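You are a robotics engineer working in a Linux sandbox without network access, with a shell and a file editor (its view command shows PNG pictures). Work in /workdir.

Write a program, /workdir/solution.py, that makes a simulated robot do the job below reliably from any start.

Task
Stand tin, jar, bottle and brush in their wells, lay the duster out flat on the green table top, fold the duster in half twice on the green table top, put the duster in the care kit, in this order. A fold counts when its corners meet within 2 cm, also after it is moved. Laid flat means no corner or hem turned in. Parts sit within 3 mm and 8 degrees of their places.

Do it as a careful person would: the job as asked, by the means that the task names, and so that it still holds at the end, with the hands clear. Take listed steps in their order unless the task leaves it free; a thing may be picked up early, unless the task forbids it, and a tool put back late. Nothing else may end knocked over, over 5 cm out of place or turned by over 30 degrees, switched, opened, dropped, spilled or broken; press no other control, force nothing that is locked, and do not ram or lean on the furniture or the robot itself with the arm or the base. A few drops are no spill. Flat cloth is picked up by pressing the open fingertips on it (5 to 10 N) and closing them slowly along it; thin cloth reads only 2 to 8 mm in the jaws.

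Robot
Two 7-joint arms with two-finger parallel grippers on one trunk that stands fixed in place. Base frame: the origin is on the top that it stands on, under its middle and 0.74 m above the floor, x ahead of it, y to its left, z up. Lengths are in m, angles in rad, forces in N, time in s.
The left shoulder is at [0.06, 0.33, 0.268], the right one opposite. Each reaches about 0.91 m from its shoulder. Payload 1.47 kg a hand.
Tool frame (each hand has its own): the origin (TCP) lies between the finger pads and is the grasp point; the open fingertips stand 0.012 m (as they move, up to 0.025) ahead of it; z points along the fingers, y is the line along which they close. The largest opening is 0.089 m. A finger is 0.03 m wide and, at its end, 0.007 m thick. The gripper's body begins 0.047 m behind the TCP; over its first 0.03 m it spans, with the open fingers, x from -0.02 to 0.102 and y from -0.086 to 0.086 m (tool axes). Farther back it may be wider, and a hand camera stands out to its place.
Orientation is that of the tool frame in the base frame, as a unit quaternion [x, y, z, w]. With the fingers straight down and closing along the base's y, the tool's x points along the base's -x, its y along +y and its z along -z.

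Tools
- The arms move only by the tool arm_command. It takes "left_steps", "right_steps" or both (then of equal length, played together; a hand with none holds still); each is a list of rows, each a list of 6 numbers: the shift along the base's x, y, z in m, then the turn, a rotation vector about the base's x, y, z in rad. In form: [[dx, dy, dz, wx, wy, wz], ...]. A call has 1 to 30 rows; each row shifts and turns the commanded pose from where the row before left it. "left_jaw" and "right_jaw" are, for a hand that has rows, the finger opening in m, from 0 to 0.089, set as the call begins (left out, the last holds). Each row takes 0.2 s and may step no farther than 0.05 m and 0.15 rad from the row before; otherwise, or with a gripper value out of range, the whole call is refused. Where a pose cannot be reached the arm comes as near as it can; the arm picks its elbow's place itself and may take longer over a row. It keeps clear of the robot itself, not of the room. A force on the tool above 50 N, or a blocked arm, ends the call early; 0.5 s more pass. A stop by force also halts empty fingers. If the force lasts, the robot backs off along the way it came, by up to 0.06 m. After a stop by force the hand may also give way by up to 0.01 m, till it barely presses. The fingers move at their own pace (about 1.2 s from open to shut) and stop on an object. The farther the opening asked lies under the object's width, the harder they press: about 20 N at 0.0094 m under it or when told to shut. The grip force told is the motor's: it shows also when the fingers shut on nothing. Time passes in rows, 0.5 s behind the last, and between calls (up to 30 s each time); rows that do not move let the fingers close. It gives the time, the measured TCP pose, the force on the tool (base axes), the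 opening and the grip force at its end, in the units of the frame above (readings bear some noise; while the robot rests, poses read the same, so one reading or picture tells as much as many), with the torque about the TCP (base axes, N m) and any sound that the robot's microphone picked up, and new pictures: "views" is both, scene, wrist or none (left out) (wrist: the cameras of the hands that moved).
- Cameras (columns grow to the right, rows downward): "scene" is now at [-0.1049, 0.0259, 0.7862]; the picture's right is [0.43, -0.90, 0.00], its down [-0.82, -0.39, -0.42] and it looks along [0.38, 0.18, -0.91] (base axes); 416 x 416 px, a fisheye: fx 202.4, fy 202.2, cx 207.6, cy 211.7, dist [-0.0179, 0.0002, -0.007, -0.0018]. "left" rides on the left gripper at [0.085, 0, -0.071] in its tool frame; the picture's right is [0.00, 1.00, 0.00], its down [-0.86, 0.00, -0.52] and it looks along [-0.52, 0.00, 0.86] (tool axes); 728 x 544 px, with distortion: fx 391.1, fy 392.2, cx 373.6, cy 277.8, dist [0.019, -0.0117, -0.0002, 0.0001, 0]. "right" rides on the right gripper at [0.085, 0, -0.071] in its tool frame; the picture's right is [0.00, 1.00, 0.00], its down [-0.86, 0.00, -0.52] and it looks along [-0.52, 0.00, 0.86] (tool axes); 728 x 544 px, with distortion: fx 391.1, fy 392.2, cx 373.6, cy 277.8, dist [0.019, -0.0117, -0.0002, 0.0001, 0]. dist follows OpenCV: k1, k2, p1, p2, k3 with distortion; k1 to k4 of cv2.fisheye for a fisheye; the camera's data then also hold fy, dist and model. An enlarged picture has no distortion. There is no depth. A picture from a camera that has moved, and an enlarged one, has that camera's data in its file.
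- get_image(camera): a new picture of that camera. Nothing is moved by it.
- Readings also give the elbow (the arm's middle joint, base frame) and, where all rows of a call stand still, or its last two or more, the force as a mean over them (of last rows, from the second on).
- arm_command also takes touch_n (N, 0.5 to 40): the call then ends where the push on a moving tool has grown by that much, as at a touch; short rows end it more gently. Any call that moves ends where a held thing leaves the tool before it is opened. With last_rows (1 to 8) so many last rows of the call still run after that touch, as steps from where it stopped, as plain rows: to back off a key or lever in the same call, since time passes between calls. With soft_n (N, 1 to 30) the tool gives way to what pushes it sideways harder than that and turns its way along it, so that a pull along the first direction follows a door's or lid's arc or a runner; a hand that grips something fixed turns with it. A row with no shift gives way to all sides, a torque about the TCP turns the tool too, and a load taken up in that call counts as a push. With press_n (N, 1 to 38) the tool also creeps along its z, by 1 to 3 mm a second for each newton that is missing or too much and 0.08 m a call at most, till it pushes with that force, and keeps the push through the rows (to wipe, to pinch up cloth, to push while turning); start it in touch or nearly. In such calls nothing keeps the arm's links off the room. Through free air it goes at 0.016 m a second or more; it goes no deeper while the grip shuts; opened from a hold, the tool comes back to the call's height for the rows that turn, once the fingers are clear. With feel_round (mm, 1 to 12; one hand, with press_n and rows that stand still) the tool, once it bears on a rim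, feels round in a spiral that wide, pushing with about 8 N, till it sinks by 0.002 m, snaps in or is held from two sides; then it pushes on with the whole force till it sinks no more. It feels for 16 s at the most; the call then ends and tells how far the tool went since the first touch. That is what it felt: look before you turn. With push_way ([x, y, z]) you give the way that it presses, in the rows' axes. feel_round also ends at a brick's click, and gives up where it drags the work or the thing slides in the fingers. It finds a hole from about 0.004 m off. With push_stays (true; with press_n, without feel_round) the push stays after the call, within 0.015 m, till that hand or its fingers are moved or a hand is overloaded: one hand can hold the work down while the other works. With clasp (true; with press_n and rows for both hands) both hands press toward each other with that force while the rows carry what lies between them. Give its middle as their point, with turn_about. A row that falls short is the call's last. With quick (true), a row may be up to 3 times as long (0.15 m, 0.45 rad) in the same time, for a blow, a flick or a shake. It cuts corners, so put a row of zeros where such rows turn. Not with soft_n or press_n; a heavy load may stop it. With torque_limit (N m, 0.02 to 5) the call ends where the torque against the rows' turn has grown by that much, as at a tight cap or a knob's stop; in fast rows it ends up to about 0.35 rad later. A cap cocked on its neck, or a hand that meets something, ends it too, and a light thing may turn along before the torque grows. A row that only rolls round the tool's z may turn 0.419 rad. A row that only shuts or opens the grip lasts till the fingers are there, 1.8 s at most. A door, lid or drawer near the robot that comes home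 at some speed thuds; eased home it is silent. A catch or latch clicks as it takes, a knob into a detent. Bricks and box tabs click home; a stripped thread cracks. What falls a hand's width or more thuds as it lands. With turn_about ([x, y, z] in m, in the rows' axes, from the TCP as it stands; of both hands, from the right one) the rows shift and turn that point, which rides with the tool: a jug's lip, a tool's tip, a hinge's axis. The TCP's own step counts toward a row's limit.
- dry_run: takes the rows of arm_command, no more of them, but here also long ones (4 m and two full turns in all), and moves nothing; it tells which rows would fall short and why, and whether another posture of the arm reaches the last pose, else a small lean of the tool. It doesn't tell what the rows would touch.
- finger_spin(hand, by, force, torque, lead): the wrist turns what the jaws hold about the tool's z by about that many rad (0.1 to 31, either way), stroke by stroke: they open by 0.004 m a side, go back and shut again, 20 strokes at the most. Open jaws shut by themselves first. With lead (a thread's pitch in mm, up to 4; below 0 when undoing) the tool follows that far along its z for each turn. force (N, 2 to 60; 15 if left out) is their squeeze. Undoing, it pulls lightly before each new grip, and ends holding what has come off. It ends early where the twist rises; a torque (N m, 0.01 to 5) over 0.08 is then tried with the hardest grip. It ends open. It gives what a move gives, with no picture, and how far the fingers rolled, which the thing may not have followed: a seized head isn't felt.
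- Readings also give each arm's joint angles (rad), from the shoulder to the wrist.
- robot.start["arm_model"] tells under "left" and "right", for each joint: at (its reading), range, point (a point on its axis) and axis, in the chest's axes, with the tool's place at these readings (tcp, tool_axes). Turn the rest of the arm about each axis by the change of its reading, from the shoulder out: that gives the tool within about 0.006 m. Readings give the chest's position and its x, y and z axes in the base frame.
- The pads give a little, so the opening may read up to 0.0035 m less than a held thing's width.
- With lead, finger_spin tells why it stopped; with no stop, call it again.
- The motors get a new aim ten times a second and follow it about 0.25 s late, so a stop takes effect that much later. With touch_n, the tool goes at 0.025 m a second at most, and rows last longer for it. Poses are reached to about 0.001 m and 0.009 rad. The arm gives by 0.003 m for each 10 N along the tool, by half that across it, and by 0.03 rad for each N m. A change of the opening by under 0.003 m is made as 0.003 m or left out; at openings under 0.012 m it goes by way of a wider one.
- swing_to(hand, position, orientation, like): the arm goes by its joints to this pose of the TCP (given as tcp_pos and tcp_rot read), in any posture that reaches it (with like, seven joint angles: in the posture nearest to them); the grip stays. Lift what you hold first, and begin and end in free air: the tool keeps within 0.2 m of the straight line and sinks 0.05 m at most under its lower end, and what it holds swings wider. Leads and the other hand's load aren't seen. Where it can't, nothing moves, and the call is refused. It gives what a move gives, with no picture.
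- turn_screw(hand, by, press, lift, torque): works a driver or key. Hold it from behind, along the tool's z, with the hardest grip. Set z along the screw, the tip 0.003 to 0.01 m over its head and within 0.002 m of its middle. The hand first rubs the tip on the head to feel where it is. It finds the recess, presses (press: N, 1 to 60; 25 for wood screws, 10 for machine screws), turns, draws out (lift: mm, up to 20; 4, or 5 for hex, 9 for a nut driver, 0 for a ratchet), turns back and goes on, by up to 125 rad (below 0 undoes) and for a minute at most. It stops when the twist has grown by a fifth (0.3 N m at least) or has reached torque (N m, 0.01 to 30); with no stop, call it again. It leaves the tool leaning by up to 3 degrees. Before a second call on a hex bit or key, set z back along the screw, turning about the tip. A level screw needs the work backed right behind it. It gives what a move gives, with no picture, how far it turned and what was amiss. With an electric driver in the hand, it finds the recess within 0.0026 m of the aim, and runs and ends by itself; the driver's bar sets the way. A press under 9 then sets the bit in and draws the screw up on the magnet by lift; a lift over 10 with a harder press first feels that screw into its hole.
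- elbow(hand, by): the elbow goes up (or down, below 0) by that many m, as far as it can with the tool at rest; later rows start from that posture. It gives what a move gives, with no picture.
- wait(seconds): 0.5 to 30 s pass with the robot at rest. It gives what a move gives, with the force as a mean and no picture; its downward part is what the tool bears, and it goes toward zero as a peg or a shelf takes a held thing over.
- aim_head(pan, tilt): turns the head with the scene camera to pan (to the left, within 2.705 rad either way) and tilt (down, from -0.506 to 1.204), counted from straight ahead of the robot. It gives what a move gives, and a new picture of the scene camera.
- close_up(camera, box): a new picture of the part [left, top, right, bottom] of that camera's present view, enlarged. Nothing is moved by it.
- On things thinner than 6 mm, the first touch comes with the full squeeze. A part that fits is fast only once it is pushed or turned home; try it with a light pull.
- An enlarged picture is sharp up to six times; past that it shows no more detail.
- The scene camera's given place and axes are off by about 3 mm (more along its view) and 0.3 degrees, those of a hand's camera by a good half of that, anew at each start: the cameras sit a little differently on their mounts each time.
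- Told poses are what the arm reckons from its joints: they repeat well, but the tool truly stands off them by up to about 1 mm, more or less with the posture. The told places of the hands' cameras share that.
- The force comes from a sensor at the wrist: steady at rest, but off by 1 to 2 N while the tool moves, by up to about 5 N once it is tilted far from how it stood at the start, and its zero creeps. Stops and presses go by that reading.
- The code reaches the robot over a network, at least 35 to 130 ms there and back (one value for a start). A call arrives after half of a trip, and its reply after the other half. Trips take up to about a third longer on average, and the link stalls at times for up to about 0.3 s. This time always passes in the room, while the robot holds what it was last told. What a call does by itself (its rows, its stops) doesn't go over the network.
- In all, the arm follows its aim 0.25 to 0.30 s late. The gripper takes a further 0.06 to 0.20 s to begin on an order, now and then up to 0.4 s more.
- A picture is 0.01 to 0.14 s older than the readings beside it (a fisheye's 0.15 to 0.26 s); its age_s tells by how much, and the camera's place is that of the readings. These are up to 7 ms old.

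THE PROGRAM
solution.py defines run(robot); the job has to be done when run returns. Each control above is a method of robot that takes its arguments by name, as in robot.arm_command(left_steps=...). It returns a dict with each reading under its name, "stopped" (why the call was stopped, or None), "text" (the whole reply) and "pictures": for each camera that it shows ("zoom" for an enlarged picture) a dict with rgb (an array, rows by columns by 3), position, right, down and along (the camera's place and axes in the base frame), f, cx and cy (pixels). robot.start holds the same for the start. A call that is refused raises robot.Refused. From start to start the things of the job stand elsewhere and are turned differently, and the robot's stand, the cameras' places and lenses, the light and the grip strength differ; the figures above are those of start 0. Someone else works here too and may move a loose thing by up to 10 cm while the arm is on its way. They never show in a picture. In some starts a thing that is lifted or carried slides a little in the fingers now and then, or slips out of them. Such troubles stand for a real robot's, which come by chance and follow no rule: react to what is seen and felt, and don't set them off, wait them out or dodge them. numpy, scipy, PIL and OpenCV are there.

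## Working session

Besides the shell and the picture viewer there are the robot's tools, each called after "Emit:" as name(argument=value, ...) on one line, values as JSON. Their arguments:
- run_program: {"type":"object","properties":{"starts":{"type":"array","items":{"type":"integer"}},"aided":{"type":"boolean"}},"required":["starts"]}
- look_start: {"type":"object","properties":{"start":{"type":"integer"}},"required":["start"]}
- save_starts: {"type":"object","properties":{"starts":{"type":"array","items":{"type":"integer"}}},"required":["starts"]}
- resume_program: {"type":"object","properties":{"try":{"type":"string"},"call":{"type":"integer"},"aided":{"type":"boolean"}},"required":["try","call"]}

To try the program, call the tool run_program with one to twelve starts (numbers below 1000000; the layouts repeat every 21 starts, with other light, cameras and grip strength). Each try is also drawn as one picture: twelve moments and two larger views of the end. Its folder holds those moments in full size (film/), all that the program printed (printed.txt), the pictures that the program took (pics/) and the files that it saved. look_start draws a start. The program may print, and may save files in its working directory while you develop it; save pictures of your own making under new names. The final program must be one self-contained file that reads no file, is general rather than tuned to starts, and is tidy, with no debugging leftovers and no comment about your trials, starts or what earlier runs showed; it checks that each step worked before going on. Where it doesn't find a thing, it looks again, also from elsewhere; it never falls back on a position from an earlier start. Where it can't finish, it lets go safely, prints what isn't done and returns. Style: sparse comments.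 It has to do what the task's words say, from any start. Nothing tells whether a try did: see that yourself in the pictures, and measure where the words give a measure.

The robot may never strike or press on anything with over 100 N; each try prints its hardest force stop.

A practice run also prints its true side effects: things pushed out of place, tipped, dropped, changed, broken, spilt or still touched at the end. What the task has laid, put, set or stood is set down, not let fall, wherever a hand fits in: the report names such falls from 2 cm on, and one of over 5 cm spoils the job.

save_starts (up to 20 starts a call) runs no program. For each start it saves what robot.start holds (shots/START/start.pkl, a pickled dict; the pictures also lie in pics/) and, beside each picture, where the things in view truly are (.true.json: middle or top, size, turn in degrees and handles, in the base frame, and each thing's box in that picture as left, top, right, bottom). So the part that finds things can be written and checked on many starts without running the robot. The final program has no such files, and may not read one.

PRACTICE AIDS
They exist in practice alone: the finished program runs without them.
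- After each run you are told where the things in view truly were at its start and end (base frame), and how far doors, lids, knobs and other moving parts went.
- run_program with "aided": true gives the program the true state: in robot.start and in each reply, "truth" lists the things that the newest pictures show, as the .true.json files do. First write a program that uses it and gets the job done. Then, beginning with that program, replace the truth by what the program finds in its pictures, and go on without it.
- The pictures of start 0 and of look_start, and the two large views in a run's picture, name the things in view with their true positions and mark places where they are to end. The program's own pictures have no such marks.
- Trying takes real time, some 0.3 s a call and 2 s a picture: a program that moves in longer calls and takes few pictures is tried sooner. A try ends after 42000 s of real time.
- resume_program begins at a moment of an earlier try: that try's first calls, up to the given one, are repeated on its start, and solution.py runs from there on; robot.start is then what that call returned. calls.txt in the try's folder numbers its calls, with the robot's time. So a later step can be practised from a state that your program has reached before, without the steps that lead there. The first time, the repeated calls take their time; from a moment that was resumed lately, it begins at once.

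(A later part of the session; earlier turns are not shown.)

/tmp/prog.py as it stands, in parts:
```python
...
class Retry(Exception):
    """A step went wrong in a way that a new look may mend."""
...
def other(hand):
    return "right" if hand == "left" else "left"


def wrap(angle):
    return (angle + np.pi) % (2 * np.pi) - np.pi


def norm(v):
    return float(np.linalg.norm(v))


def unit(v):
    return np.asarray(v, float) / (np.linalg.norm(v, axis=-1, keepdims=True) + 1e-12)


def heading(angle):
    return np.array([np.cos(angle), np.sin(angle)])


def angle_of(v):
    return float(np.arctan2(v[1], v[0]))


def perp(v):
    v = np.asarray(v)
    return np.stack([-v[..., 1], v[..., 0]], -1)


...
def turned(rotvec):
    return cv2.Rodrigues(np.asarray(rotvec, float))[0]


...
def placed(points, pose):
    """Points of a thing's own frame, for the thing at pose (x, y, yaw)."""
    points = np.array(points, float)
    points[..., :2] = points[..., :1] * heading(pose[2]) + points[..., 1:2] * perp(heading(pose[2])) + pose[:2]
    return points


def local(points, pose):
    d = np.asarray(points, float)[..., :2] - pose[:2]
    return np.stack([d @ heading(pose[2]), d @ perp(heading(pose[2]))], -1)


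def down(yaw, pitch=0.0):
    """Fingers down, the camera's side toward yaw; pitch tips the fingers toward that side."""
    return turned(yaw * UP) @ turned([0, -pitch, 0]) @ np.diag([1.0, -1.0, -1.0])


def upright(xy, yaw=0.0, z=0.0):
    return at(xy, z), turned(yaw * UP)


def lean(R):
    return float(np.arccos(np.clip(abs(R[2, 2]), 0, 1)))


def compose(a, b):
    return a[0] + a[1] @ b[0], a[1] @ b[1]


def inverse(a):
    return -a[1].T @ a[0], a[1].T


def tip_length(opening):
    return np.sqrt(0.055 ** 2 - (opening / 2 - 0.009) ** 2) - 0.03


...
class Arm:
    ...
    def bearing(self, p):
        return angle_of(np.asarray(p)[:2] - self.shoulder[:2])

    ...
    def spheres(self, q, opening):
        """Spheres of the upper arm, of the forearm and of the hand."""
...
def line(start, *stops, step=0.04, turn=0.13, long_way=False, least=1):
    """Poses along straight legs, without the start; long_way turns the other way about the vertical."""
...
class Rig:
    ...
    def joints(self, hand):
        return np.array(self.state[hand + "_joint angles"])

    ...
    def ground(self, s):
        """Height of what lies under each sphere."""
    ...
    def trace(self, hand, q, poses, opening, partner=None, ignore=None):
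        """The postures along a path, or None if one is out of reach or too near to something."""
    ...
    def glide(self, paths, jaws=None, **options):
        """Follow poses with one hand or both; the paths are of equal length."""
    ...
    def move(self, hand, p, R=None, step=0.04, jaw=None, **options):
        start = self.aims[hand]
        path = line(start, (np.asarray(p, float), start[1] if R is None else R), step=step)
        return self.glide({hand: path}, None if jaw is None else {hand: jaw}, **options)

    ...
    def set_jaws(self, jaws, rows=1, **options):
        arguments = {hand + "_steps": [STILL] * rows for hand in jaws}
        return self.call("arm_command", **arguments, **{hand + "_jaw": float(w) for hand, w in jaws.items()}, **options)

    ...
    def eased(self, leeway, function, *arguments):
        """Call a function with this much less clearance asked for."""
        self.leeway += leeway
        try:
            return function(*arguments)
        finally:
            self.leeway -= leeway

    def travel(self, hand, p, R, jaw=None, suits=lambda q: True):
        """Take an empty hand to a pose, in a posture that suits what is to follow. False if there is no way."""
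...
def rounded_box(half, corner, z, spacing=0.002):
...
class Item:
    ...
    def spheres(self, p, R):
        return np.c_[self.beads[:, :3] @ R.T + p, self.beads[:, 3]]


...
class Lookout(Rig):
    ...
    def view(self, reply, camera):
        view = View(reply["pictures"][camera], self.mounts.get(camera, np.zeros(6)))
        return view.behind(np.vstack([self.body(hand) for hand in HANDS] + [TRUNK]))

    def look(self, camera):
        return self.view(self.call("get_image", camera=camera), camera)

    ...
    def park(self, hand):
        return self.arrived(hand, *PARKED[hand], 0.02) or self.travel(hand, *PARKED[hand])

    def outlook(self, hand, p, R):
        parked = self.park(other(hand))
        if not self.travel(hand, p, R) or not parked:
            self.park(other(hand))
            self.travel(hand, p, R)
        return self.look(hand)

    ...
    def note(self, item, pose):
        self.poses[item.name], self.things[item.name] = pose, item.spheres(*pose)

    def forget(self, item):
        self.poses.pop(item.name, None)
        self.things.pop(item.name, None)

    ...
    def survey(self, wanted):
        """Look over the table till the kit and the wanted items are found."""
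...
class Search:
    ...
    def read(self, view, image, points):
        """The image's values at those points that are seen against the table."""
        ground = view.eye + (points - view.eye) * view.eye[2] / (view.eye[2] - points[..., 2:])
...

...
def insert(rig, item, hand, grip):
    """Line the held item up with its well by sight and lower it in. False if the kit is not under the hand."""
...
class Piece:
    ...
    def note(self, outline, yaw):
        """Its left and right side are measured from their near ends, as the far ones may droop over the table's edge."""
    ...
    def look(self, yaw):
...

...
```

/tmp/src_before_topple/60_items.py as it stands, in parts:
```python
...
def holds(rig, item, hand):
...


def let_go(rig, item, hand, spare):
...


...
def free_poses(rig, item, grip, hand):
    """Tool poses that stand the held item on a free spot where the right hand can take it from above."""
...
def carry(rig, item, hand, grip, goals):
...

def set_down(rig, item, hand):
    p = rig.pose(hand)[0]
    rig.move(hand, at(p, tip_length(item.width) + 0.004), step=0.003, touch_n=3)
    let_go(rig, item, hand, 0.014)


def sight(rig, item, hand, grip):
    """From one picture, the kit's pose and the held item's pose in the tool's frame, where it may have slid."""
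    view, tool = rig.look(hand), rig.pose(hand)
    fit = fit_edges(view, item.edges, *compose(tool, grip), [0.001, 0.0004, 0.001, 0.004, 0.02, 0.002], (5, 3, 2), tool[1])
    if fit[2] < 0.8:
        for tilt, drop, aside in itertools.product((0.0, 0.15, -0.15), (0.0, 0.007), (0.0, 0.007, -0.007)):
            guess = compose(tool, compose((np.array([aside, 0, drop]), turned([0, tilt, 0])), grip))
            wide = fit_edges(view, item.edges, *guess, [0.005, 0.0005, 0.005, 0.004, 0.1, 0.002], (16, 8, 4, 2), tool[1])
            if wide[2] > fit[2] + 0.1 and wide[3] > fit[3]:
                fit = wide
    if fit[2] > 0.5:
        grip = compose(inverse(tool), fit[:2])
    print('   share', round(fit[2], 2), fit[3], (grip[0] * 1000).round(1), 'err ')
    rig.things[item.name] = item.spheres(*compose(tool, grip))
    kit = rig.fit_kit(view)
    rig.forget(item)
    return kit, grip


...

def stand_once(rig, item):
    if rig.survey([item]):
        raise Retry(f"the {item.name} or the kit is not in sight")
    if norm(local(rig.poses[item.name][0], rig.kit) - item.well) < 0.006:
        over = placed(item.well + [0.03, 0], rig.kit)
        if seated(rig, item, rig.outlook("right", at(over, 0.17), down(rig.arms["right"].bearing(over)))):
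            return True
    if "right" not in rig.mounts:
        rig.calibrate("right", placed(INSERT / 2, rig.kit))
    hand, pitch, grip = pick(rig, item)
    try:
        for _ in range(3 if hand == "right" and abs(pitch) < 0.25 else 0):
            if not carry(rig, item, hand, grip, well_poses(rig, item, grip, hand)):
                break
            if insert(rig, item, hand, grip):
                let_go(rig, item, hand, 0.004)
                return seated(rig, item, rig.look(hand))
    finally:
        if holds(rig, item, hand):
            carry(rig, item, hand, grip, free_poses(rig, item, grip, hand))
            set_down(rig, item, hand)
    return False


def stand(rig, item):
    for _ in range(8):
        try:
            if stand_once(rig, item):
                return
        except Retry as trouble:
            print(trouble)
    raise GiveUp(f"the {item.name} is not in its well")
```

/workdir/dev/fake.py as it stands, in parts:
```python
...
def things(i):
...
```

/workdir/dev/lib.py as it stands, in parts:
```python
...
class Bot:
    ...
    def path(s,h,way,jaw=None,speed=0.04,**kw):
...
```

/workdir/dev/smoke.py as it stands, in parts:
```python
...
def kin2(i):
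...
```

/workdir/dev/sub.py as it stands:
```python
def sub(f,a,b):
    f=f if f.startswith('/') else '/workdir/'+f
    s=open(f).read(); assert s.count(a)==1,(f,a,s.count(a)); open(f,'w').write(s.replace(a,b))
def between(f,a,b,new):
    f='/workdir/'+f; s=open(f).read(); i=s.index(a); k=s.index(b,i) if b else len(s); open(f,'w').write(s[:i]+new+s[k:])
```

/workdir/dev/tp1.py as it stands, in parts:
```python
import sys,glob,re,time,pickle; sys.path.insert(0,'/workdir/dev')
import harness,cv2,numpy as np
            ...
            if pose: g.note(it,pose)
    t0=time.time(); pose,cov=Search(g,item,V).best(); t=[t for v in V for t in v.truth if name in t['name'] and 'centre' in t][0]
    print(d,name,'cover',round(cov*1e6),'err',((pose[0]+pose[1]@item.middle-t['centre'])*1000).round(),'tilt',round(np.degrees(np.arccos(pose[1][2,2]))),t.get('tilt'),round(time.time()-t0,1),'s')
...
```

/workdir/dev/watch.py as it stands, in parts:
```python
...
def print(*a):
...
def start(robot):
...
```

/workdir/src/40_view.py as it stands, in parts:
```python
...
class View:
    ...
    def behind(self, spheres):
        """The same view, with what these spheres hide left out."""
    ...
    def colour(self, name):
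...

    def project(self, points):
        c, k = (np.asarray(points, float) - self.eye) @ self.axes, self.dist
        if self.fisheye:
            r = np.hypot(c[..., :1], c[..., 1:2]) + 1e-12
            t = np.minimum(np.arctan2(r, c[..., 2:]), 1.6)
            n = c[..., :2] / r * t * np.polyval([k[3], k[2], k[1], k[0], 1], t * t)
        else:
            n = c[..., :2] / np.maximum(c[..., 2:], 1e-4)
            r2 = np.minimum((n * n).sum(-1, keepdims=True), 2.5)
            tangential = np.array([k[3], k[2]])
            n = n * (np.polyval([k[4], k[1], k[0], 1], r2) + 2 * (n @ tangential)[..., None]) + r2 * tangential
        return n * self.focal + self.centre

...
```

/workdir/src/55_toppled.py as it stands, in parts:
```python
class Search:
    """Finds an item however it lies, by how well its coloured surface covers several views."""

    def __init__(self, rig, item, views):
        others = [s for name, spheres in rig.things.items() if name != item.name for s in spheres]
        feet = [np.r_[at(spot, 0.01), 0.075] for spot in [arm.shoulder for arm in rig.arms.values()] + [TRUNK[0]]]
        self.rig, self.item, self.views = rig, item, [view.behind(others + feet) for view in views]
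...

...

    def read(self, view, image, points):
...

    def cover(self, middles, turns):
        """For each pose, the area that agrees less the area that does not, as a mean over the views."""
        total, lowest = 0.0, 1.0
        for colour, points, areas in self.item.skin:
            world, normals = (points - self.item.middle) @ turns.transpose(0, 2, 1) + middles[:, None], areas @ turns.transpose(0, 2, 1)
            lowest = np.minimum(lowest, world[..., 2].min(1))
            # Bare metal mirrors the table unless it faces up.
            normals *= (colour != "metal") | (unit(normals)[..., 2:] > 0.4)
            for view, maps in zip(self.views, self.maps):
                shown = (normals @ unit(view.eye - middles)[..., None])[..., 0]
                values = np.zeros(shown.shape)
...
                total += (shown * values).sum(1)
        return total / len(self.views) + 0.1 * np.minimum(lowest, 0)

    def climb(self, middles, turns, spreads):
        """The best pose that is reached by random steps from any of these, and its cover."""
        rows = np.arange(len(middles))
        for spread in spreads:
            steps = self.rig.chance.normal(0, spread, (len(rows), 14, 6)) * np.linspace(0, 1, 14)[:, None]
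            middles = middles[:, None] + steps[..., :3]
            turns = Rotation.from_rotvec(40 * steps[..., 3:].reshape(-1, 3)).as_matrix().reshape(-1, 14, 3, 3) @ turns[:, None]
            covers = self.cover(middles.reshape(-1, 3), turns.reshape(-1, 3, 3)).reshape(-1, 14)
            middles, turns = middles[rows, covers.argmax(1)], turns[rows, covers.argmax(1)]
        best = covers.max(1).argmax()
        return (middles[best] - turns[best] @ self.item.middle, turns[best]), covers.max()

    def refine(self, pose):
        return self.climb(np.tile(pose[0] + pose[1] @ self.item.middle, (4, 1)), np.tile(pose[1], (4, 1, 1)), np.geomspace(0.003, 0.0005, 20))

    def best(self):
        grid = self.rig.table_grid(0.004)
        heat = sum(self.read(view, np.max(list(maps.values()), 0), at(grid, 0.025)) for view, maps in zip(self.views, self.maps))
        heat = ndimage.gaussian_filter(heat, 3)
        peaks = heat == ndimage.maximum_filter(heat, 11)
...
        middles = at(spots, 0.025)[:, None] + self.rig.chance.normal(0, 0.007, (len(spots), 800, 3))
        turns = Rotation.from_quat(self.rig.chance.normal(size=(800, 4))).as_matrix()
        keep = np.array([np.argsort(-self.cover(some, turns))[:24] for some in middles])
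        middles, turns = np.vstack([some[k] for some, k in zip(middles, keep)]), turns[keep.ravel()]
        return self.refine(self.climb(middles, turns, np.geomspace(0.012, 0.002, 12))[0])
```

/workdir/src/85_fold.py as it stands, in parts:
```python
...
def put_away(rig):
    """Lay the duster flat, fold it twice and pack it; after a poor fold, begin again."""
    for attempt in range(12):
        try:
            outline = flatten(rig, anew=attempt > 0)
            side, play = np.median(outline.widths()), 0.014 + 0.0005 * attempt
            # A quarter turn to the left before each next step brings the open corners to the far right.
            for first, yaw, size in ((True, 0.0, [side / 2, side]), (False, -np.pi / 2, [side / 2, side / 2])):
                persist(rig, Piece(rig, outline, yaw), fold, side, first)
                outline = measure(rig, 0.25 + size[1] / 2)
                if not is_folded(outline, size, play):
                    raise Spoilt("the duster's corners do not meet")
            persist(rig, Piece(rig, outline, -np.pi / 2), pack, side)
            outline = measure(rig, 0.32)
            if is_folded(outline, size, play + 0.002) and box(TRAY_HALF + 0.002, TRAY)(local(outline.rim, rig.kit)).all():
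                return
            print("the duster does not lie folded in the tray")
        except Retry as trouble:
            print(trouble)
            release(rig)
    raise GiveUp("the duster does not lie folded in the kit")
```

View /workdir/viz/m.png

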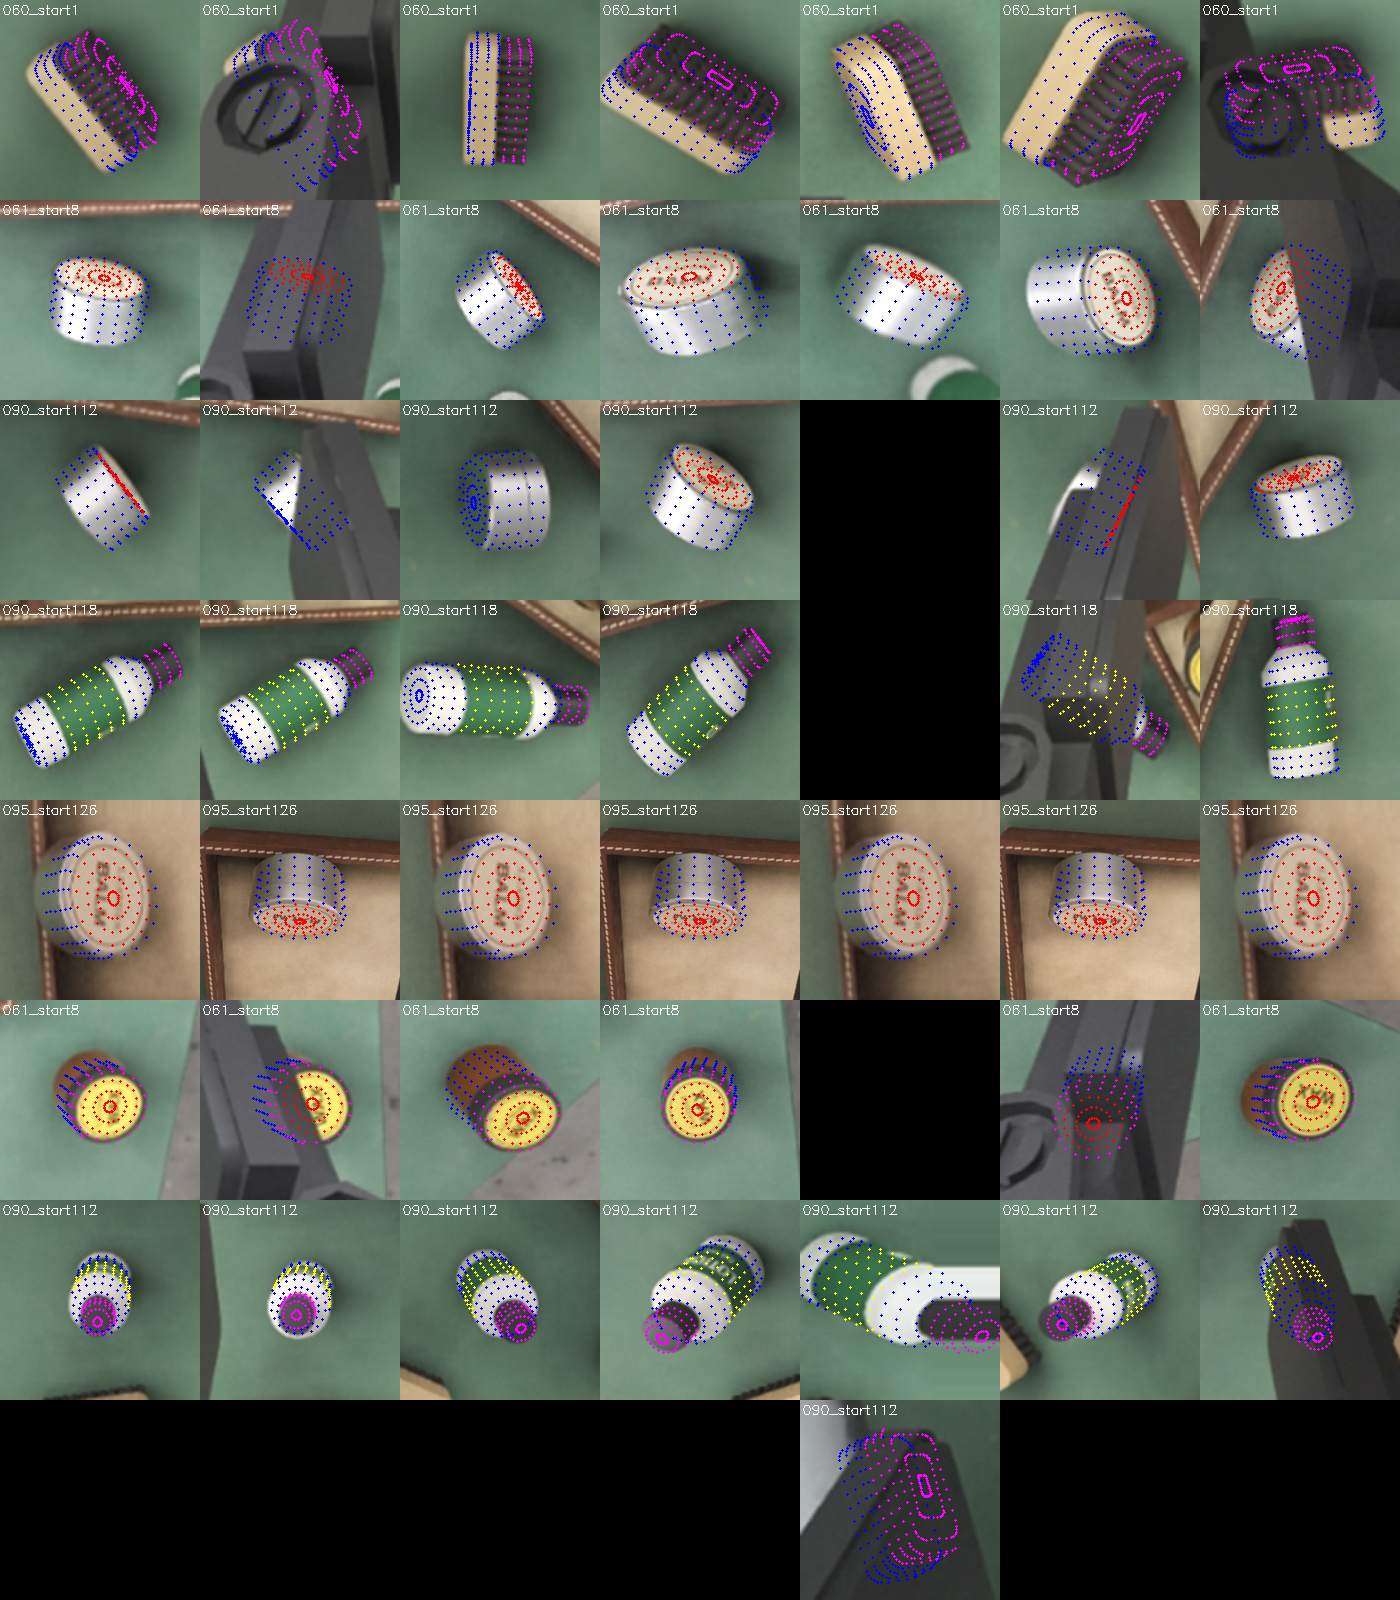

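```bash
cd /workdir; cat > /tmp/e5.py <<'E'
import sys; sys.path.insert(0,'/workdir/dev')
from sub import *
between('src/40_view.py','    def contrast(self, name):','    def project(self','')
f='src/55_toppled.py'
sub(f,'''        self.maps = [{colour: view.contrast(colour) for colour, _, _ in item.skin} for view in self.views]
''','''        self.maps = [self.contrasts(view) for view in self.views]

    def contrasts(self, view):
        """For each of the item's colours: above zero where it stands out, below zero where table, kit or cloth show instead."""
        rim = placed(rounded_box(KIT_HALF + 0.003, 0.015, 0.0, 0.03)[0], self.rig.kit)
        hull = cv2.convexHull(view.project(np.vstack([rim, rim + KIT_TOP * UP])).clip(-3000, 3000).astype(np.int32))
        on_kit = cv2.fillConvexPoly(np.zeros_like(view.clear), hull, 1.0)
        usual = np.max([view.colour("table"), view.colour("orange") * view.colour("not amber")]
                       + [on_kit * view.colour(name) for name in ("cream", "well", "leather")], 0)
        return {colour: (view.colour(colour) - usual) * view.clear for colour, _, _ in self.item.skin}
''')
sub(f,'''        print((spots*1000).round().tolist(), heat[peaks][np.argsort(-heat[peaks])[:6]].round(1))
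''','')
sub(f,'[:6]]','[:4]]')
sub(f,'[:16]','[:24]')
E
python /tmp/e5.py; python dev/tp1.py | grep cover; cat dev/smoke.py
```

```text
060_start1 brush cover 2224 err [-1.  0.  3.] tilt 83 90 7.2 s
061_start8 tin cover 1171 err [1. 0. 2.] tilt 83 84 2.6 s
090_start112 tin cover 886 err [ 3. -1.  2.] tilt 82 84 2.5 s
090_start118 bottle cover 1608 err [-1.  2. -0.] tilt 90 90 4.3 s
095_start126 tin cover 598 err [ 2. -2. -5.] tilt 33 39 2.7 s
061_start8 jar cover 794 err [-1.  0.  3.] tilt 7 0 3.4 s
090_start112 bottle cover 903 err [3. 1. 4.] tilt 1 0 4.4 s
090_start112 brush cover 2797 err [1. 1. 1.] tilt 1 0 6.7 s
import sys; sys.path.insert(0,'/workdir/dev')
import harness,pickle,glob,time,os,collections,numpy as np
src=open('/workdir/dev/fake.py').read().replace('from fit1 import *','')
harness.load(globals()); exec(src)
def outline_of(e):
    if 'mask' in e:
        o,shape=e['grid']; G=np.stack(np.meshgrid(*[np.arange(n)*CELL for n in shape],indexing='ij'),-1)+o
        return Outline(G,np.unpackbits(e['mask'])[:shape[0]*shape[1]].reshape(shape).astype(bool))
    G=plan_grid(e['rim'].mean(0),0.3,CELL); m=np.zeros(G.shape[:2],np.uint8)
    cv2.fillPoly(m,[((e['rim']-G[0,0])/CELL).round().astype(np.int32)[:,::-1]],1); return Outline(G,m>0)
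def square(c,yaw,half=SIDE/2+0.002):
    G=plan_grid(c,0.25,CELL); return Outline(G,box(half)(local(G,np.r_[c,yaw])))
class Kin2(Kin):
    def out(s):
        r=super().out()
        for h in HANDS: r.update({h+'_opening':max(s.o[h],0.0015),h+'_finger_force':20,h+'_contact_force':[0,0,0]})
        return r
def kin2(i):
    g0=rig_for(i); g=Lookout(Kin2(i)); g.table,g.kit,g.things=g0.table,g0.kit,g0.things; g.berth=0.008; g.look=lambda cam:None; return g
def logs(pat): return [(int(d.split('start')[-1])%21,e) for d in sorted(glob.glob('/workdir/runs/'+pat)) if glob.glob(d+'/log.pkl') for e in pickle.load(open(d+'/log.pkl','rb'))]
def terms(g,hand,q,opening,partner):
    arm=g.arms[hand]; upper,lower,tool=arm.spheres(q,opening); moving=np.vstack([upper[5:],lower,tool]); things=list(g.things.values())
    T=dict(wall=g.table[3]-0.005-(moving[:,1]+moving[:,3]).max(),trunk=gap(moving,TRUNK)-0.015,utrunk=gap(upper[5:],TRUNK)-0.032,partner=gap(moving,partner)-0.01,
      tool_arm=gap(tool,partner[:ARM_BEADS])-0.035,arm_tool=gap(moving[:-len(tool)],partner[ARM_BEADS:])-0.035,self=gap(np.vstack([lower[3:],tool]),upper[:9])-0.01,
      slack=(arm.slack(q)-0.04)/10,far=g.table[1]+0.18-(tool[:,0]+tool[:,3]).max(),things=gap(tool,np.vstack(things))-0.004 if things else 1,
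      ground=(tool[:,2]-tool[:,3]*0.9-g.ground(tool)).min()+0.002,low=(lower[:,2]-lower[:,3]-g.ground(lower)).min()-0.025)
    k=min(T,key=T.get); return k,round(float(T[k]),3)
def why(g,stops,q=None,opening=0.01,start=None):
    q=dict(q or {h:g.joints(h) for h in HANDS}); paths=together(start or {h:g.aims[h] for h in stops[0]},*stops); worst=(1,)
    for n,poses in enumerate(zip(*paths.values())):
        for h,pose in zip(paths,poses):
            q[h]=g.arms[h].advance(q[h],*pose)
            if q[h] is None: return ('unreachable',h,n,pose[0].round(3),worst)
        for h in paths:
            k,v=terms(g,h,q[h],opening,g.body(other(h),q[other(h)],opening)); worst=min(worst,(v,k,h,n,tuple(paths[h][n][0].round(3).tolist()),q[h].round(1).tolist() if k=='slack' else ''))
    return worst
def hem(o,n): return sorted(o.corners,key=lambda c:-c.point@np.array(n))[:2]
def why1(g,e):
    out=[]; arm=g.arms[e.hand]
    for q in g.postures(e.hand,*e.poses[0],e.jaw,NOBODY):
        sw=arm.swivel(q); res='ok'
        for k in range(1,len(e.poses)):
            for pose in line(e.poses[k-1],e.poses[k]):
                q=arm.advance(q,*pose)
                if q is None: res=f'unreach@{k}'; break
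                n,v=terms(g,e.hand,q,e.jaw if k<3 else 0.01,NOBODY)
                if v<0: res=f'{n}@{k}'+(str(np.argmin(np.minimum(q-arm.limits[:,0],arm.limits[:,1]-q))) if n=='slack' else ''); break
                if e.hand=='left' and not(abs(q[1])>0.25 and q[3]<2.84+0.4*np.clip(abs(q[1])-0.3,0,0.3)): res=f'q@{k}{q[[0,1,3]].round(1)}'; break
            if res!='ok': break
        out.append(f'{sw:.1f}:{res}')
    return ' '.join(out[:3])
def rect(c,yaw,half):
    G=plan_grid(c,0.25,CELL); return Outline(G,box(half)(local(G,np.r_[c,yaw])))
if __name__=='__main__':
    L=iter([e for i,e in logs('049_start4')][:8]+[logs('058_start4')[1][1]])
    def overlook(rig,*a):
        o=outline_of(next(L)); print('look',round(o.area/SIDE**2,2),(o.shortfalls()*1000).round()); return o
    t=time.time()
    try: flatten(kin2(4))
    except StopIteration: print('end')
    print(time.time()-t)
```

```bash
cd /workdir; cat > /tmp/e6.py <<'E'
import sys; sys.path.insert(0,'/workdir/dev')
from sub import *
f='src/60_items.py'
between(f,'def set_down(','def sight(','''def set_down(rig, item, hand, grip):
    """Stand the held item on a free spot."""
    carry(rig, item, hand, grip, free_poses(rig, item, grip, hand))
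    rig.shift(hand, -(compose(rig.pose(hand), grip)[0][2] + 0.008) * UP, step=0.003, touch_n=3)
    let_go(rig, item, hand, 0.014)


''')
sub(f,'''            carry(rig, item, hand, grip, free_poses(rig, item, grip, hand))
            set_down(rig, item, hand)
''','''            set_down(rig, item, hand, grip)
''')
between(f,'def stand_once(','    if norm(local(','''def turning_grasps(item, pose):
    """Ways (the item by its width in the jaws, tool pose) to take a toppled item so that the wrist can turn it up."""
    if item.round:
        pose = compose(pose, upright([0, 0], angle_of(perp(pose[1][2, :2]))))
    if pose[1][2, 2] < -0.4:
        quarter = turned([np.pi / 2, 0, 0])
        pose = compose(pose, (item.middle - quarter @ UP * item.width / 2, quarter))
    found = []
    for turn, pitch in itertools.product(np.arange(0, 6.2, np.pi / (8 if item.round else 2)), np.arange(-0.6, 1.1, 0.2)):
        across, held = pose[1] @ at(heading(turn), 0.0), copy.copy(item)
        held.width = item.length if abs(np.cos(turn)) > 0.5 else item.width
        yaw = angle_of(perp(across[:2]))
        R = turned(-np.arcsin(across[2]) * at(heading(yaw), 0.0)) @ down(yaw, pitch)
        last = np.arctan2(pose[1][:, 2] @ R[:, 0], -pose[1][:, 2] @ R[:, 2])
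        if abs(across[2]) < 0.35 and -0.8 < last < 1.4:
            tips = pose[0] + (item.tip + 0.005) * pose[1][:, 2] + 0.008 * R[:, 2]
            tips[2] = max(tips[2], 0.004 + 0.015 * abs(R[2, 0]))
            cost = 3 * abs(across[2]) + sum(v * v * (1 if v > 0 else 3) for v in (pitch, last))
            found.append((cost, held, pose, (tips - tip_length(held.width) * R[:, 2], R)))
    return [way[1:] for way in sorted(found, key=lambda way: way[0])]


def turning_path(rig, item, hand, q, start, grip):
    """A way from a tool pose that lifts the held item and turns it upright, or None."""
    R = start[1] @ grip[1]
    others = np.vstack([s for name, s in rig.things.items() if name != item.name] + [TRUNK])
    raised = turned(np.arccos(R[2, 2].clip(-1, 1)) * unit(np.cross(R[:, 2], UP))) @ start[1]
    offset = wrap(rig.arms[hand].bearing(start[0]) - angle_of(perp(start[1][:2, 1])))
    for rise, yaw in itertools.product((0.03, 0.045, 0.06), offset * np.array([0.5, 0, 1, 0.75, 0.25])):
        top = start[0] + rise * UP
        turn = line((top, start[1]), (top, turned(yaw * UP) @ raised), turn=0.1)
        load = np.vstack([item.spheres(*compose(pose, grip)) for pose in turn])
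        if gap(load, others) > 0.003 and (load[:, 2] - load[:, 3] - rig.ground(load)).min() > 0.008:
            path = line(start, (top, start[1]), step=0.01) + turn
            if rig.trace(hand, q, path, item.width + 0.004, ignore=item.name):
                return path
    return None


def turn_up(rig, item, hand, pose, grasp, search):
    """Take a toppled item with the tool at this pose and stand it up. False if the hand cannot."""
    def suits(q):
        postures = rig.trace(hand, q, line(hover, grasp, step=0.01), jaw, ignore=item.name)
        return bool(postures and turning_path(rig, item, hand, postures[-1], grasp, grip))

    jaw, hover, grip = min(item.width + 0.018, 0.089), (grasp[0] + 0.075 * UP, grasp[1]), compose(inverse(grasp), pose)
    if not rig.travel(hand, *hover, jaw, suits):
        return False
    shift = search.confirm(rig.look(hand))
    if shift is None:
        raise Retry(f"the {item.name} has moved")
    rig.move(hand, grasp[0] + shift + 0.05 * UP)
    if not rig.move(hand, grasp[0] + shift, step=0.005, touch_n=4)["stopped"]:
        rig.set_jaws({hand: item.width - 0.01})
    rig.forget(item)
    path = holds(rig, item, hand) and rig.eased(0.004, turning_path, rig, item, hand, rig.joints(hand), rig.aims[hand], grip)
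    if path:
        rig.glide({hand: path})
    if not path or not holds(rig, item, hand):
        let_go(rig, item, hand, 0.014)
        raise Retry(f"the {item.name} is not between the fingers")
    set_down(rig, item, hand, grip)
    return True


def mend(rig, item):
    """Look for the item however it lies, and stand it up if it has toppled. False if it had not."""
    search = Search(rig, item, [rig.outlook(*outlook) for outlook in OUTLOOKS])
    if search.pose is None:
        raise Retry(f"the {item.name} is not in sight")
    rig.note(item, search.pose)
    print('err search', (search.pose[0] * 1000).round(), search.pose[1][:, 2].round(2))
    if search.pose[1][2, 2] > 0.97:
        return False
    for hand in HANDS[::-1]:
        rig.park(other(hand))
        if any(turn_up(rig, held, hand, pose, grasp, search) for held, pose, grasp in turning_grasps(item, search.pose)):
            return True
    raise Retry(f"no way to stand the {item.name} up")


def stand_once(rig, item, wary):
    missing = rig.survey([item])
    if "kit" in missing:
        raise Retry("the kit is not in sight")
    if (missing or wary) and mend(rig, item):
        return False
''')
sub(f,'''    for _ in range(8):
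        try:
            if stand_once(rig, item):''','''    for attempt in range(12):
        try:
            if stand_once(rig, item, wary=attempt > 0 and attempt % 2 == 0):''')
f='src/55_toppled.py'
sub(f,'''        others = [s for name, spheres in rig.things.items() if name != item.name for s in spheres]
''','')
between(f,'''        self.rig, self.item, self.views =''','    def contrasts(','''        self.hidden = [s for name, spheres in rig.things.items() if name != item.name for s in spheres] + feet
        self.rig, self.item = rig, item
        self.sights = [self.contrasts(view) for view in views]
        self.pose = self.best()

''')
sub(f,'''        rim = placed(''','''        view = view.behind(self.hidden)
        rim = placed(''')
sub(f,'return {colour:','return view, {colour:')
sub(f,'''    def cover(self, middles, turns):''','''    def cover(self, middles, turns, sights):''')
sub(f,'''            for view, maps in zip(self.views, self.maps):''','''            for view, maps in sights:''')
sub(f,'len(self.views) +','len(sights) +')
sub(f,'turns.reshape(-1, 3, 3)).reshape','turns.reshape(-1, 3, 3), self.sights).reshape')
sub(f,'for view, maps in zip(self.views, self.maps))','for view, maps in self.sights)')
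sub(f,'self.cover(some, turns)','self.cover(some, turns, self.sights)')
sub(f,'''        """The best pose that is reached by random steps from any of these, and its cover."""''','''        """The best middle and turn that random steps reach from any of these, and its cover."""''')
sub(f,'''        return (middles[best] - turns[best] @ self.item.middle, turns[best]), covers.max()''','''        return middles[[best]], turns[[best]], covers.max()''')
between(f,'    def refine(','    def best(','''    def refine(self, middle, turn):
        return self.climb(middle.repeat(4, 0), turn.repeat(4, 0), np.geomspace(0.003, 0.0005, 20))

''')
between(f,'        return self.refine(self.climb',None,'''        middle, turn, cover = self.refine(*self.climb(middles, turns, np.geomspace(0.012, 0.002, 12))[:2])
        return (middle[0] - turn[0] @ self.item.middle, turn[0]) if cover > LEAST_COVER else None

    def confirm(self, view):
        """By how much a near view moves the item, or None if that does not show it there."""
        before, near = self.pose[0] + self.pose[1] @ self.item.middle, [self.contrasts(view)]
        self.sights += 3 * near
        middle, turn, _ = self.refine(before[None], self.pose[1][None])
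        print('err confirm', ((middle[0] - before) * 1000).round(1), self.cover(middle, turn, near) * 1e6)
        return middle[0] - before if self.cover(middle, turn, near) > LEAST_COVER and norm(middle - before) < 0.008 else None


''')
sub(f,'class Search:','''LEAST_COVER = 0.00022


class Search:''')
sub('dev/tp1.py','pose,cov=Search(g,item,V).best();','pose,cov=Search(g,item,V).pose,0;')
E
python /tmp/e6.py; cat src/55_toppled.py; python dev/tp1.py | grep cover; cat dev/fake.py
```

```text
LEAST_COVER = 0.00022


class Search:
    """Finds an item however it lies, by how well its coloured surface covers several views."""

    def __init__(self, rig, item, views):
        feet = [np.r_[at(spot, 0.01), 0.075] for spot in [arm.shoulder for arm in rig.arms.values()] + [TRUNK[0]]]
        self.hidden = [s for name, spheres in rig.things.items() if name != item.name for s in spheres] + feet
        self.rig, self.item = rig, item
        self.sights = [self.contrasts(view) for view in views]
        self.pose = self.best()

    def contrasts(self, view):
        """For each of the item's colours: above zero where it stands out, below zero where table, kit or cloth show instead."""
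        view = view.behind(self.hidden)
        rim = placed(rounded_box(KIT_HALF + 0.003, 0.015, 0.0, 0.03)[0], self.rig.kit)
        hull = cv2.convexHull(view.project(np.vstack([rim, rim + KIT_TOP * UP])).clip(-3000, 3000).astype(np.int32))
        on_kit = cv2.fillConvexPoly(np.zeros_like(view.clear), hull, 1.0)
        usual = np.max([view.colour("table"), view.colour("orange") * view.colour("not amber")]
                       + [on_kit * view.colour(name) for name in ("cream", "well", "leather")], 0)
        return view, {colour: (view.colour(colour) - usual) * view.clear for colour, _, _ in self.item.skin}

    def read(self, view, image, points):
        """The image's values at those points that are seen against the table."""
        ground = view.eye + (points - view.eye) * view.eye[2] / (view.eye[2] - points[..., 2:])
        inside = ((ground[..., :2] > self.rig.table[::2]) & (ground[..., :2] < self.rig.table[1::2])).all(-1)
        return view.pixels(image, view.project(points)) * (inside & (points[..., 0] > 0.05))

    def cover(self, middles, turns, sights):
        """For each pose, the area that agrees less the area that does not, as a mean over the views."""
        total, lowest = 0.0, 1.0
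        for colour, points, areas in self.item.skin:
            world, normals = (points - self.item.middle) @ turns.transpose(0, 2, 1) + middles[:, None], areas @ turns.transpose(0, 2, 1)
            lowest = np.minimum(lowest, world[..., 2].min(1))
            # Bare metal mirrors the table unless it faces up.
            normals *= (colour != "metal") | (unit(normals)[..., 2:] > 0.4)
            for view, maps in sights:
                shown = (normals @ unit(view.eye - middles)[..., None])[..., 0]
                values = np.zeros(shown.shape)
                values[shown > 0] = self.read(view, maps[colour], world[shown > 0])
                total += (shown * values).sum(1)
        return total / len(sights) + 0.1 * np.minimum(lowest, 0)

    def climb(self, middles, turns, spreads):
        """The best middle and turn that random steps reach from any of these, and its cover."""
        rows = np.arange(len(middles))
        for spread in spreads:
            steps = self.rig.chance.normal(0, spread, (len(rows), 14, 6)) * np.linspace(0, 1, 14)[:, None]
            middles = middles[:, None] + steps[..., :3]
            turns = Rotation.from_rotvec(40 * steps[..., 3:].reshape(-1, 3)).as_matrix().reshape(-1, 14, 3, 3) @ turns[:, None]
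            covers = self.cover(middles.reshape(-1, 3), turns.reshape(-1, 3, 3), self.sights).reshape(-1, 14)
            middles, turns = middles[rows, covers.argmax(1)], turns[rows, covers.argmax(1)]
        best = covers.max(1).argmax()
        return middles[[best]], turns[[best]], covers.max()

    def refine(self, middle, turn):
        return self.climb(middle.repeat(4, 0), turn.repeat(4, 0), np.geomspace(0.003, 0.0005, 20))

    def best(self):
        grid = self.rig.table_grid(0.004)
        heat = sum(self.read(view, np.max(list(maps.values()), 0), at(grid, 0.025)) for view, maps in self.sights)
        heat = ndimage.gaussian_filter(heat, 3)
        peaks = heat == ndimage.maximum_filter(heat, 11)
        spots = grid[peaks][np.argsort(-heat[peaks])[:4]]
        middles = at(spots, 0.025)[:, None] + self.rig.chance.normal(0, 0.007, (len(spots), 800, 3))
        turns = Rotation.from_quat(self.rig.chance.normal(size=(800, 4))).as_matrix()
        keep = np.array([np.argsort(-self.cover(some, turns, self.sights))[:24] for some in middles])
        middles, turns = np.vstack([some[k] for some, k in zip(middles, keep)]), turns[keep.ravel()]
        middle, turn, cover = self.refine(*self.climb(middles, turns, np.geomspace(0.012, 0.002, 12))[:2])
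        return (middle[0] - turn[0] @ self.item.middle, turn[0]) if cover > LEAST_COVER else None

    def confirm(self, view):
        """By how much a near view moves the item, or None if that does not show it there."""
        before, near = self.pose[0] + self.pose[1] @ self.item.middle, [self.contrasts(view)]
        self.sights += 3 * near
        middle, turn, _ = self.refine(before[None], self.pose[1][None])
        print('err confirm', ((middle[0] - before) * 1000).round(1), self.cover(middle, turn, near) * 1e6)
        return middle[0] - before if self.cover(middle, turn, near) > LEAST_COVER and norm(middle - before) < 0.008 else None


060_start1 brush cover 0 err [-1.  0.  3.] tilt 83 90 7.1 s
061_start8 tin cover 0 err [1. 0. 2.] tilt 83 84 2.5 s
090_start112 tin cover 0 err [ 3. -1.  2.] tilt 82 84 2.5 s
090_start118 bottle cover 0 err [-1.  2. -0.] tilt 90 90 4.6 s
095_start126 tin cover 0 err [ 2. -2. -5.] tilt 33 39 2.6 s
061_start8 jar cover 0 err [-1.  0.  3.] tilt 7 0 3.2 s
090_start112 bottle cover 0 err [3. 1. 4.] tilt 1 0 4.4 s
090_start112 brush cover 0 err [1. 1. 1.] tilt 1 0 6.7 s
import sys; sys.path.insert(0,'/workdir/dev')
from fit1 import *
import json
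class Fake:
    Refused=ValueError
    def __init__(s,i=0): s.start=pickle.load(open(f'/workdir/shots/{i}/start.pkl','rb'))
def things(i):
    T=json.load(open(f'/workdir/shots/{i}/pics/000_scene.true.json')); return T if isinstance(T,list) else T.get('things',T)
def rig_for(i,cls=None):
    g=(cls or Lookout)(Fake(i)); g.find_table()
    k=[t for t in things(i) if t['name']=='care kit' and 'centre' in t][0]
    g.kit=np.r_[k['centre'][:2],np.radians(k['yaw'])]
    for it in ITEMS: g.filled.add(it.name); g.note(it,upright(placed(it.well,g.kit),g.kit[2],WELL_FLOOR))
    return g
class Kin(Fake):
    """Plays the moves on the kinematic model."""
    def __init__(s,i):
        super().__init__(i); c=np.array(s.start['chest position']); s.A={h:Arm(s.start['arm_model'][h],c) for h in HANDS}
        s.q={h:np.array(s.start[h+'_joint angles']) for h in HANDS}; s.o={h:0.089 for h in HANDS}; s.log=[]; s.start.update(s.out())
    def out(s):
        r=dict(text='',stopped=None,clock=1.0)
        for h in HANDS:
            p,R=s.A[h].fk(s.q[h])[:2]; r.update({h+'_tcp_pos':p,h+'_tcp_rot':Rotation.from_matrix(R).as_quat(),h+'_joint angles':s.q[h],h+'_opening':s.o[h]})
        return r
    def arm_command(s,**k):
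        for h in HANDS:
            p,R=s.A[h].fk(s.q[h])[:2]; s.o[h]=k.get(h+'_jaw',s.o[h])
            for r in k.get(h+'_steps',[]):
                p=p+r[:3]; R=turned(r[3:])@R; q=s.A[h].converge(s.q[h],p,R); s.q[h]=s.q[h] if q is None else q
        s.log.append('m'); return s.out()
    def swing_to(s,hand,like,**k): s.q[hand]=np.array(like); s.log.append('S'); return s.out()
    def elbow(s,hand,by):
        a=s.A[hand]; q=s.q[hand]; p,R,P,_=a.fk(q); w=a.swivel(q)
        c=[a.converge(q,p,R,w+d,20) for d in np.linspace(-0.4,0.4,17) if (w+d)*w>=0]
        s.q[hand]=min((v for v in c if v is not None),key=lambda v:abs(a.fk(v)[2][3,2]-P[3,2]-by)); s.log.append('e'); return s.out()
def kin_for(i):
    g0=rig_for(i); g=Lookout(Kin(i)); g.table,g.kit,g.things=g0.table,g0.kit,g0.things; g.berth=0.008; g.look=lambda cam:None; return g
```

```bash
cd /workdir; cat > dev/k10.py <<'E'
exec(open('/workdir/dev/smoke.py').read().split("if __name__")[0])
rng=np.random.default_rng(int(sys.argv[1])); _print=print
def print(*a): pass
class S:
    def confirm(s,v): return np.zeros(3)
holds=lambda *a:True
for n in range(20):
    i=int(rng.integers(21)); item=ITEMS[n%4]; g=kin2(i); g.berth=0; g.things={k:v for k,v in g.things.items() if k in [it.name for it in ITEMS[:n%4]]}
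    tray=n%5==4
    while True:
        xy=rng.uniform([0.14,-0.38],[0.5,0.0])
        if tray: xy=placed(TRAY+rng.uniform(-0.05,0.05,2),g.kit); break
        if (np.abs(local(xy,g.kit))-KIT_HALF).max()>0.04: break
    yaw=rng.uniform(0,6.3); flip=n%7==6
    R=turned(yaw*UP)@turned([np.pi if flip else np.pi/2,0,0]); mid=at(xy,(item.height if flip else item.width)/2+0.005*tray); P=(mid-R@item.middle,R)
    g.note(item,P); t=time.time(); res=None
    for hand in HANDS[::-1]:
        g.park(other(hand))
        for k,(held,pose,grasp) in enumerate(turning_grasps(item,P)):
            c0=carry; got=[]
            def carry(*a): got.append(c0(*a)); got.append(lean(compose(g.pose(hand),compose(inverse(grasp),pose))[1])); return got[0]
            try: ok=turn_up(g,held,hand,pose,grasp,S())
            except Retry as e: ok=str(e)
            carry=c0
            if ok: res=(hand,k,ok,got,round(lean(grasp[1]),2),round(lean(g.pose(hand)[1]),2)); break
        if res: break
    _print(i,item.name,xy.round(2),round(yaw,1),'tray'*tray,'flip'*flip,res,round(time.time()-t),'s',flush=True)
E
(timeout 560 python dev/k10.py 1 > /tmp/a.txt 2>&1 &) ; timeout 560 python dev/k10.py 2 > /tmp/b.txt 2>&1; sleep 5; cat /tmp/a.txt /tmp/b.txt
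```

```text
9 tin [ 0.29 -0.07] 2.6   ('right', 0, True, [False, 9.736953617921233e-05], 0.4, 1.17) 241 s
10 jar [ 0.26 -0.08] 1.9   ('right', 0, 'the jar is not between the fingers', [], 0.4, 0.4) 1 s
2 bottle [ 0.19 -0.23] 1.3   None 18 s
9 brush [ 0.23 -0.09] 1.8   ('right', 0, True, [True, 0.00019393990871690377], 0.4, 1.17) 7 s
10 tin [ 0.43 -0.33] 1.7 tray  ('right', 0, True, [False, 5.395715407191805e-05], 0.4, 1.17) 83 s
10 jar [ 0.2  -0.01] 3.3   ('right', 0, True, [True, 2.407535196397011e-05], 0.4, 1.17) 4 s
6 bottle [ 0.15 -0.18] 2.9  flip ('right', 1, True, [True, 2.5751478698045793e-05], 1.0, 0.57) 6 s
2 brush [ 0.16 -0.14] 5.4   None 2 s
4 tin [ 0.23 -0.06] 3.2   ('right', 0, True, [True, 0.0002639632310552663], 0.4, 1.17) 119 s
17 tin [ 0.25 -0.07] 0.6   ('right', 0, True, [True, 5.6878132432251736e-05], 0.4, 1.17) 14 s
5 jar [ 0.21 -0.36] 1.7   None 16 s
4 bottle [ 0.3  -0.13] 2.7   ('right', 1, True, [True, 0.0002766423604309888], 1.0, 0.57) 8 s
13 brush [ 0.37 -0.01] 4.3   ('right', 0, True, [True, 2.9687657156753814e-05], 0.4, 1.17) 78 s
7 tin [ 0.49 -0.27] 4.9 tray  ('right', 0, True, [True, 3.0911743281879556e-05], 0.4, 1.17) 6 s
8 jar [ 0.25 -0.03] 3.0   None 4 s
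11 bottle [ 0.18 -0.34] 1.3  flip None 16 s
14 brush [ 0.29 -0.18] 3.7   ('right', 0, True, [True, 0.0002029192136095744], 0.4, 1.17) 36 s
9 tin [ 0.3  -0.04] 3.9   ('right', 0, True, [False, 1.6943727671602506e-05], 0.4, 1.17) 265 s
18 jar [ 0.48 -0.12] 3.3 tray  ('right', 0, True, [True, 4.925273576387242e-05], 0.4, 1.17) 36 s
1 bottle [ 0.18 -0.37] 4.4   None 1 s
```

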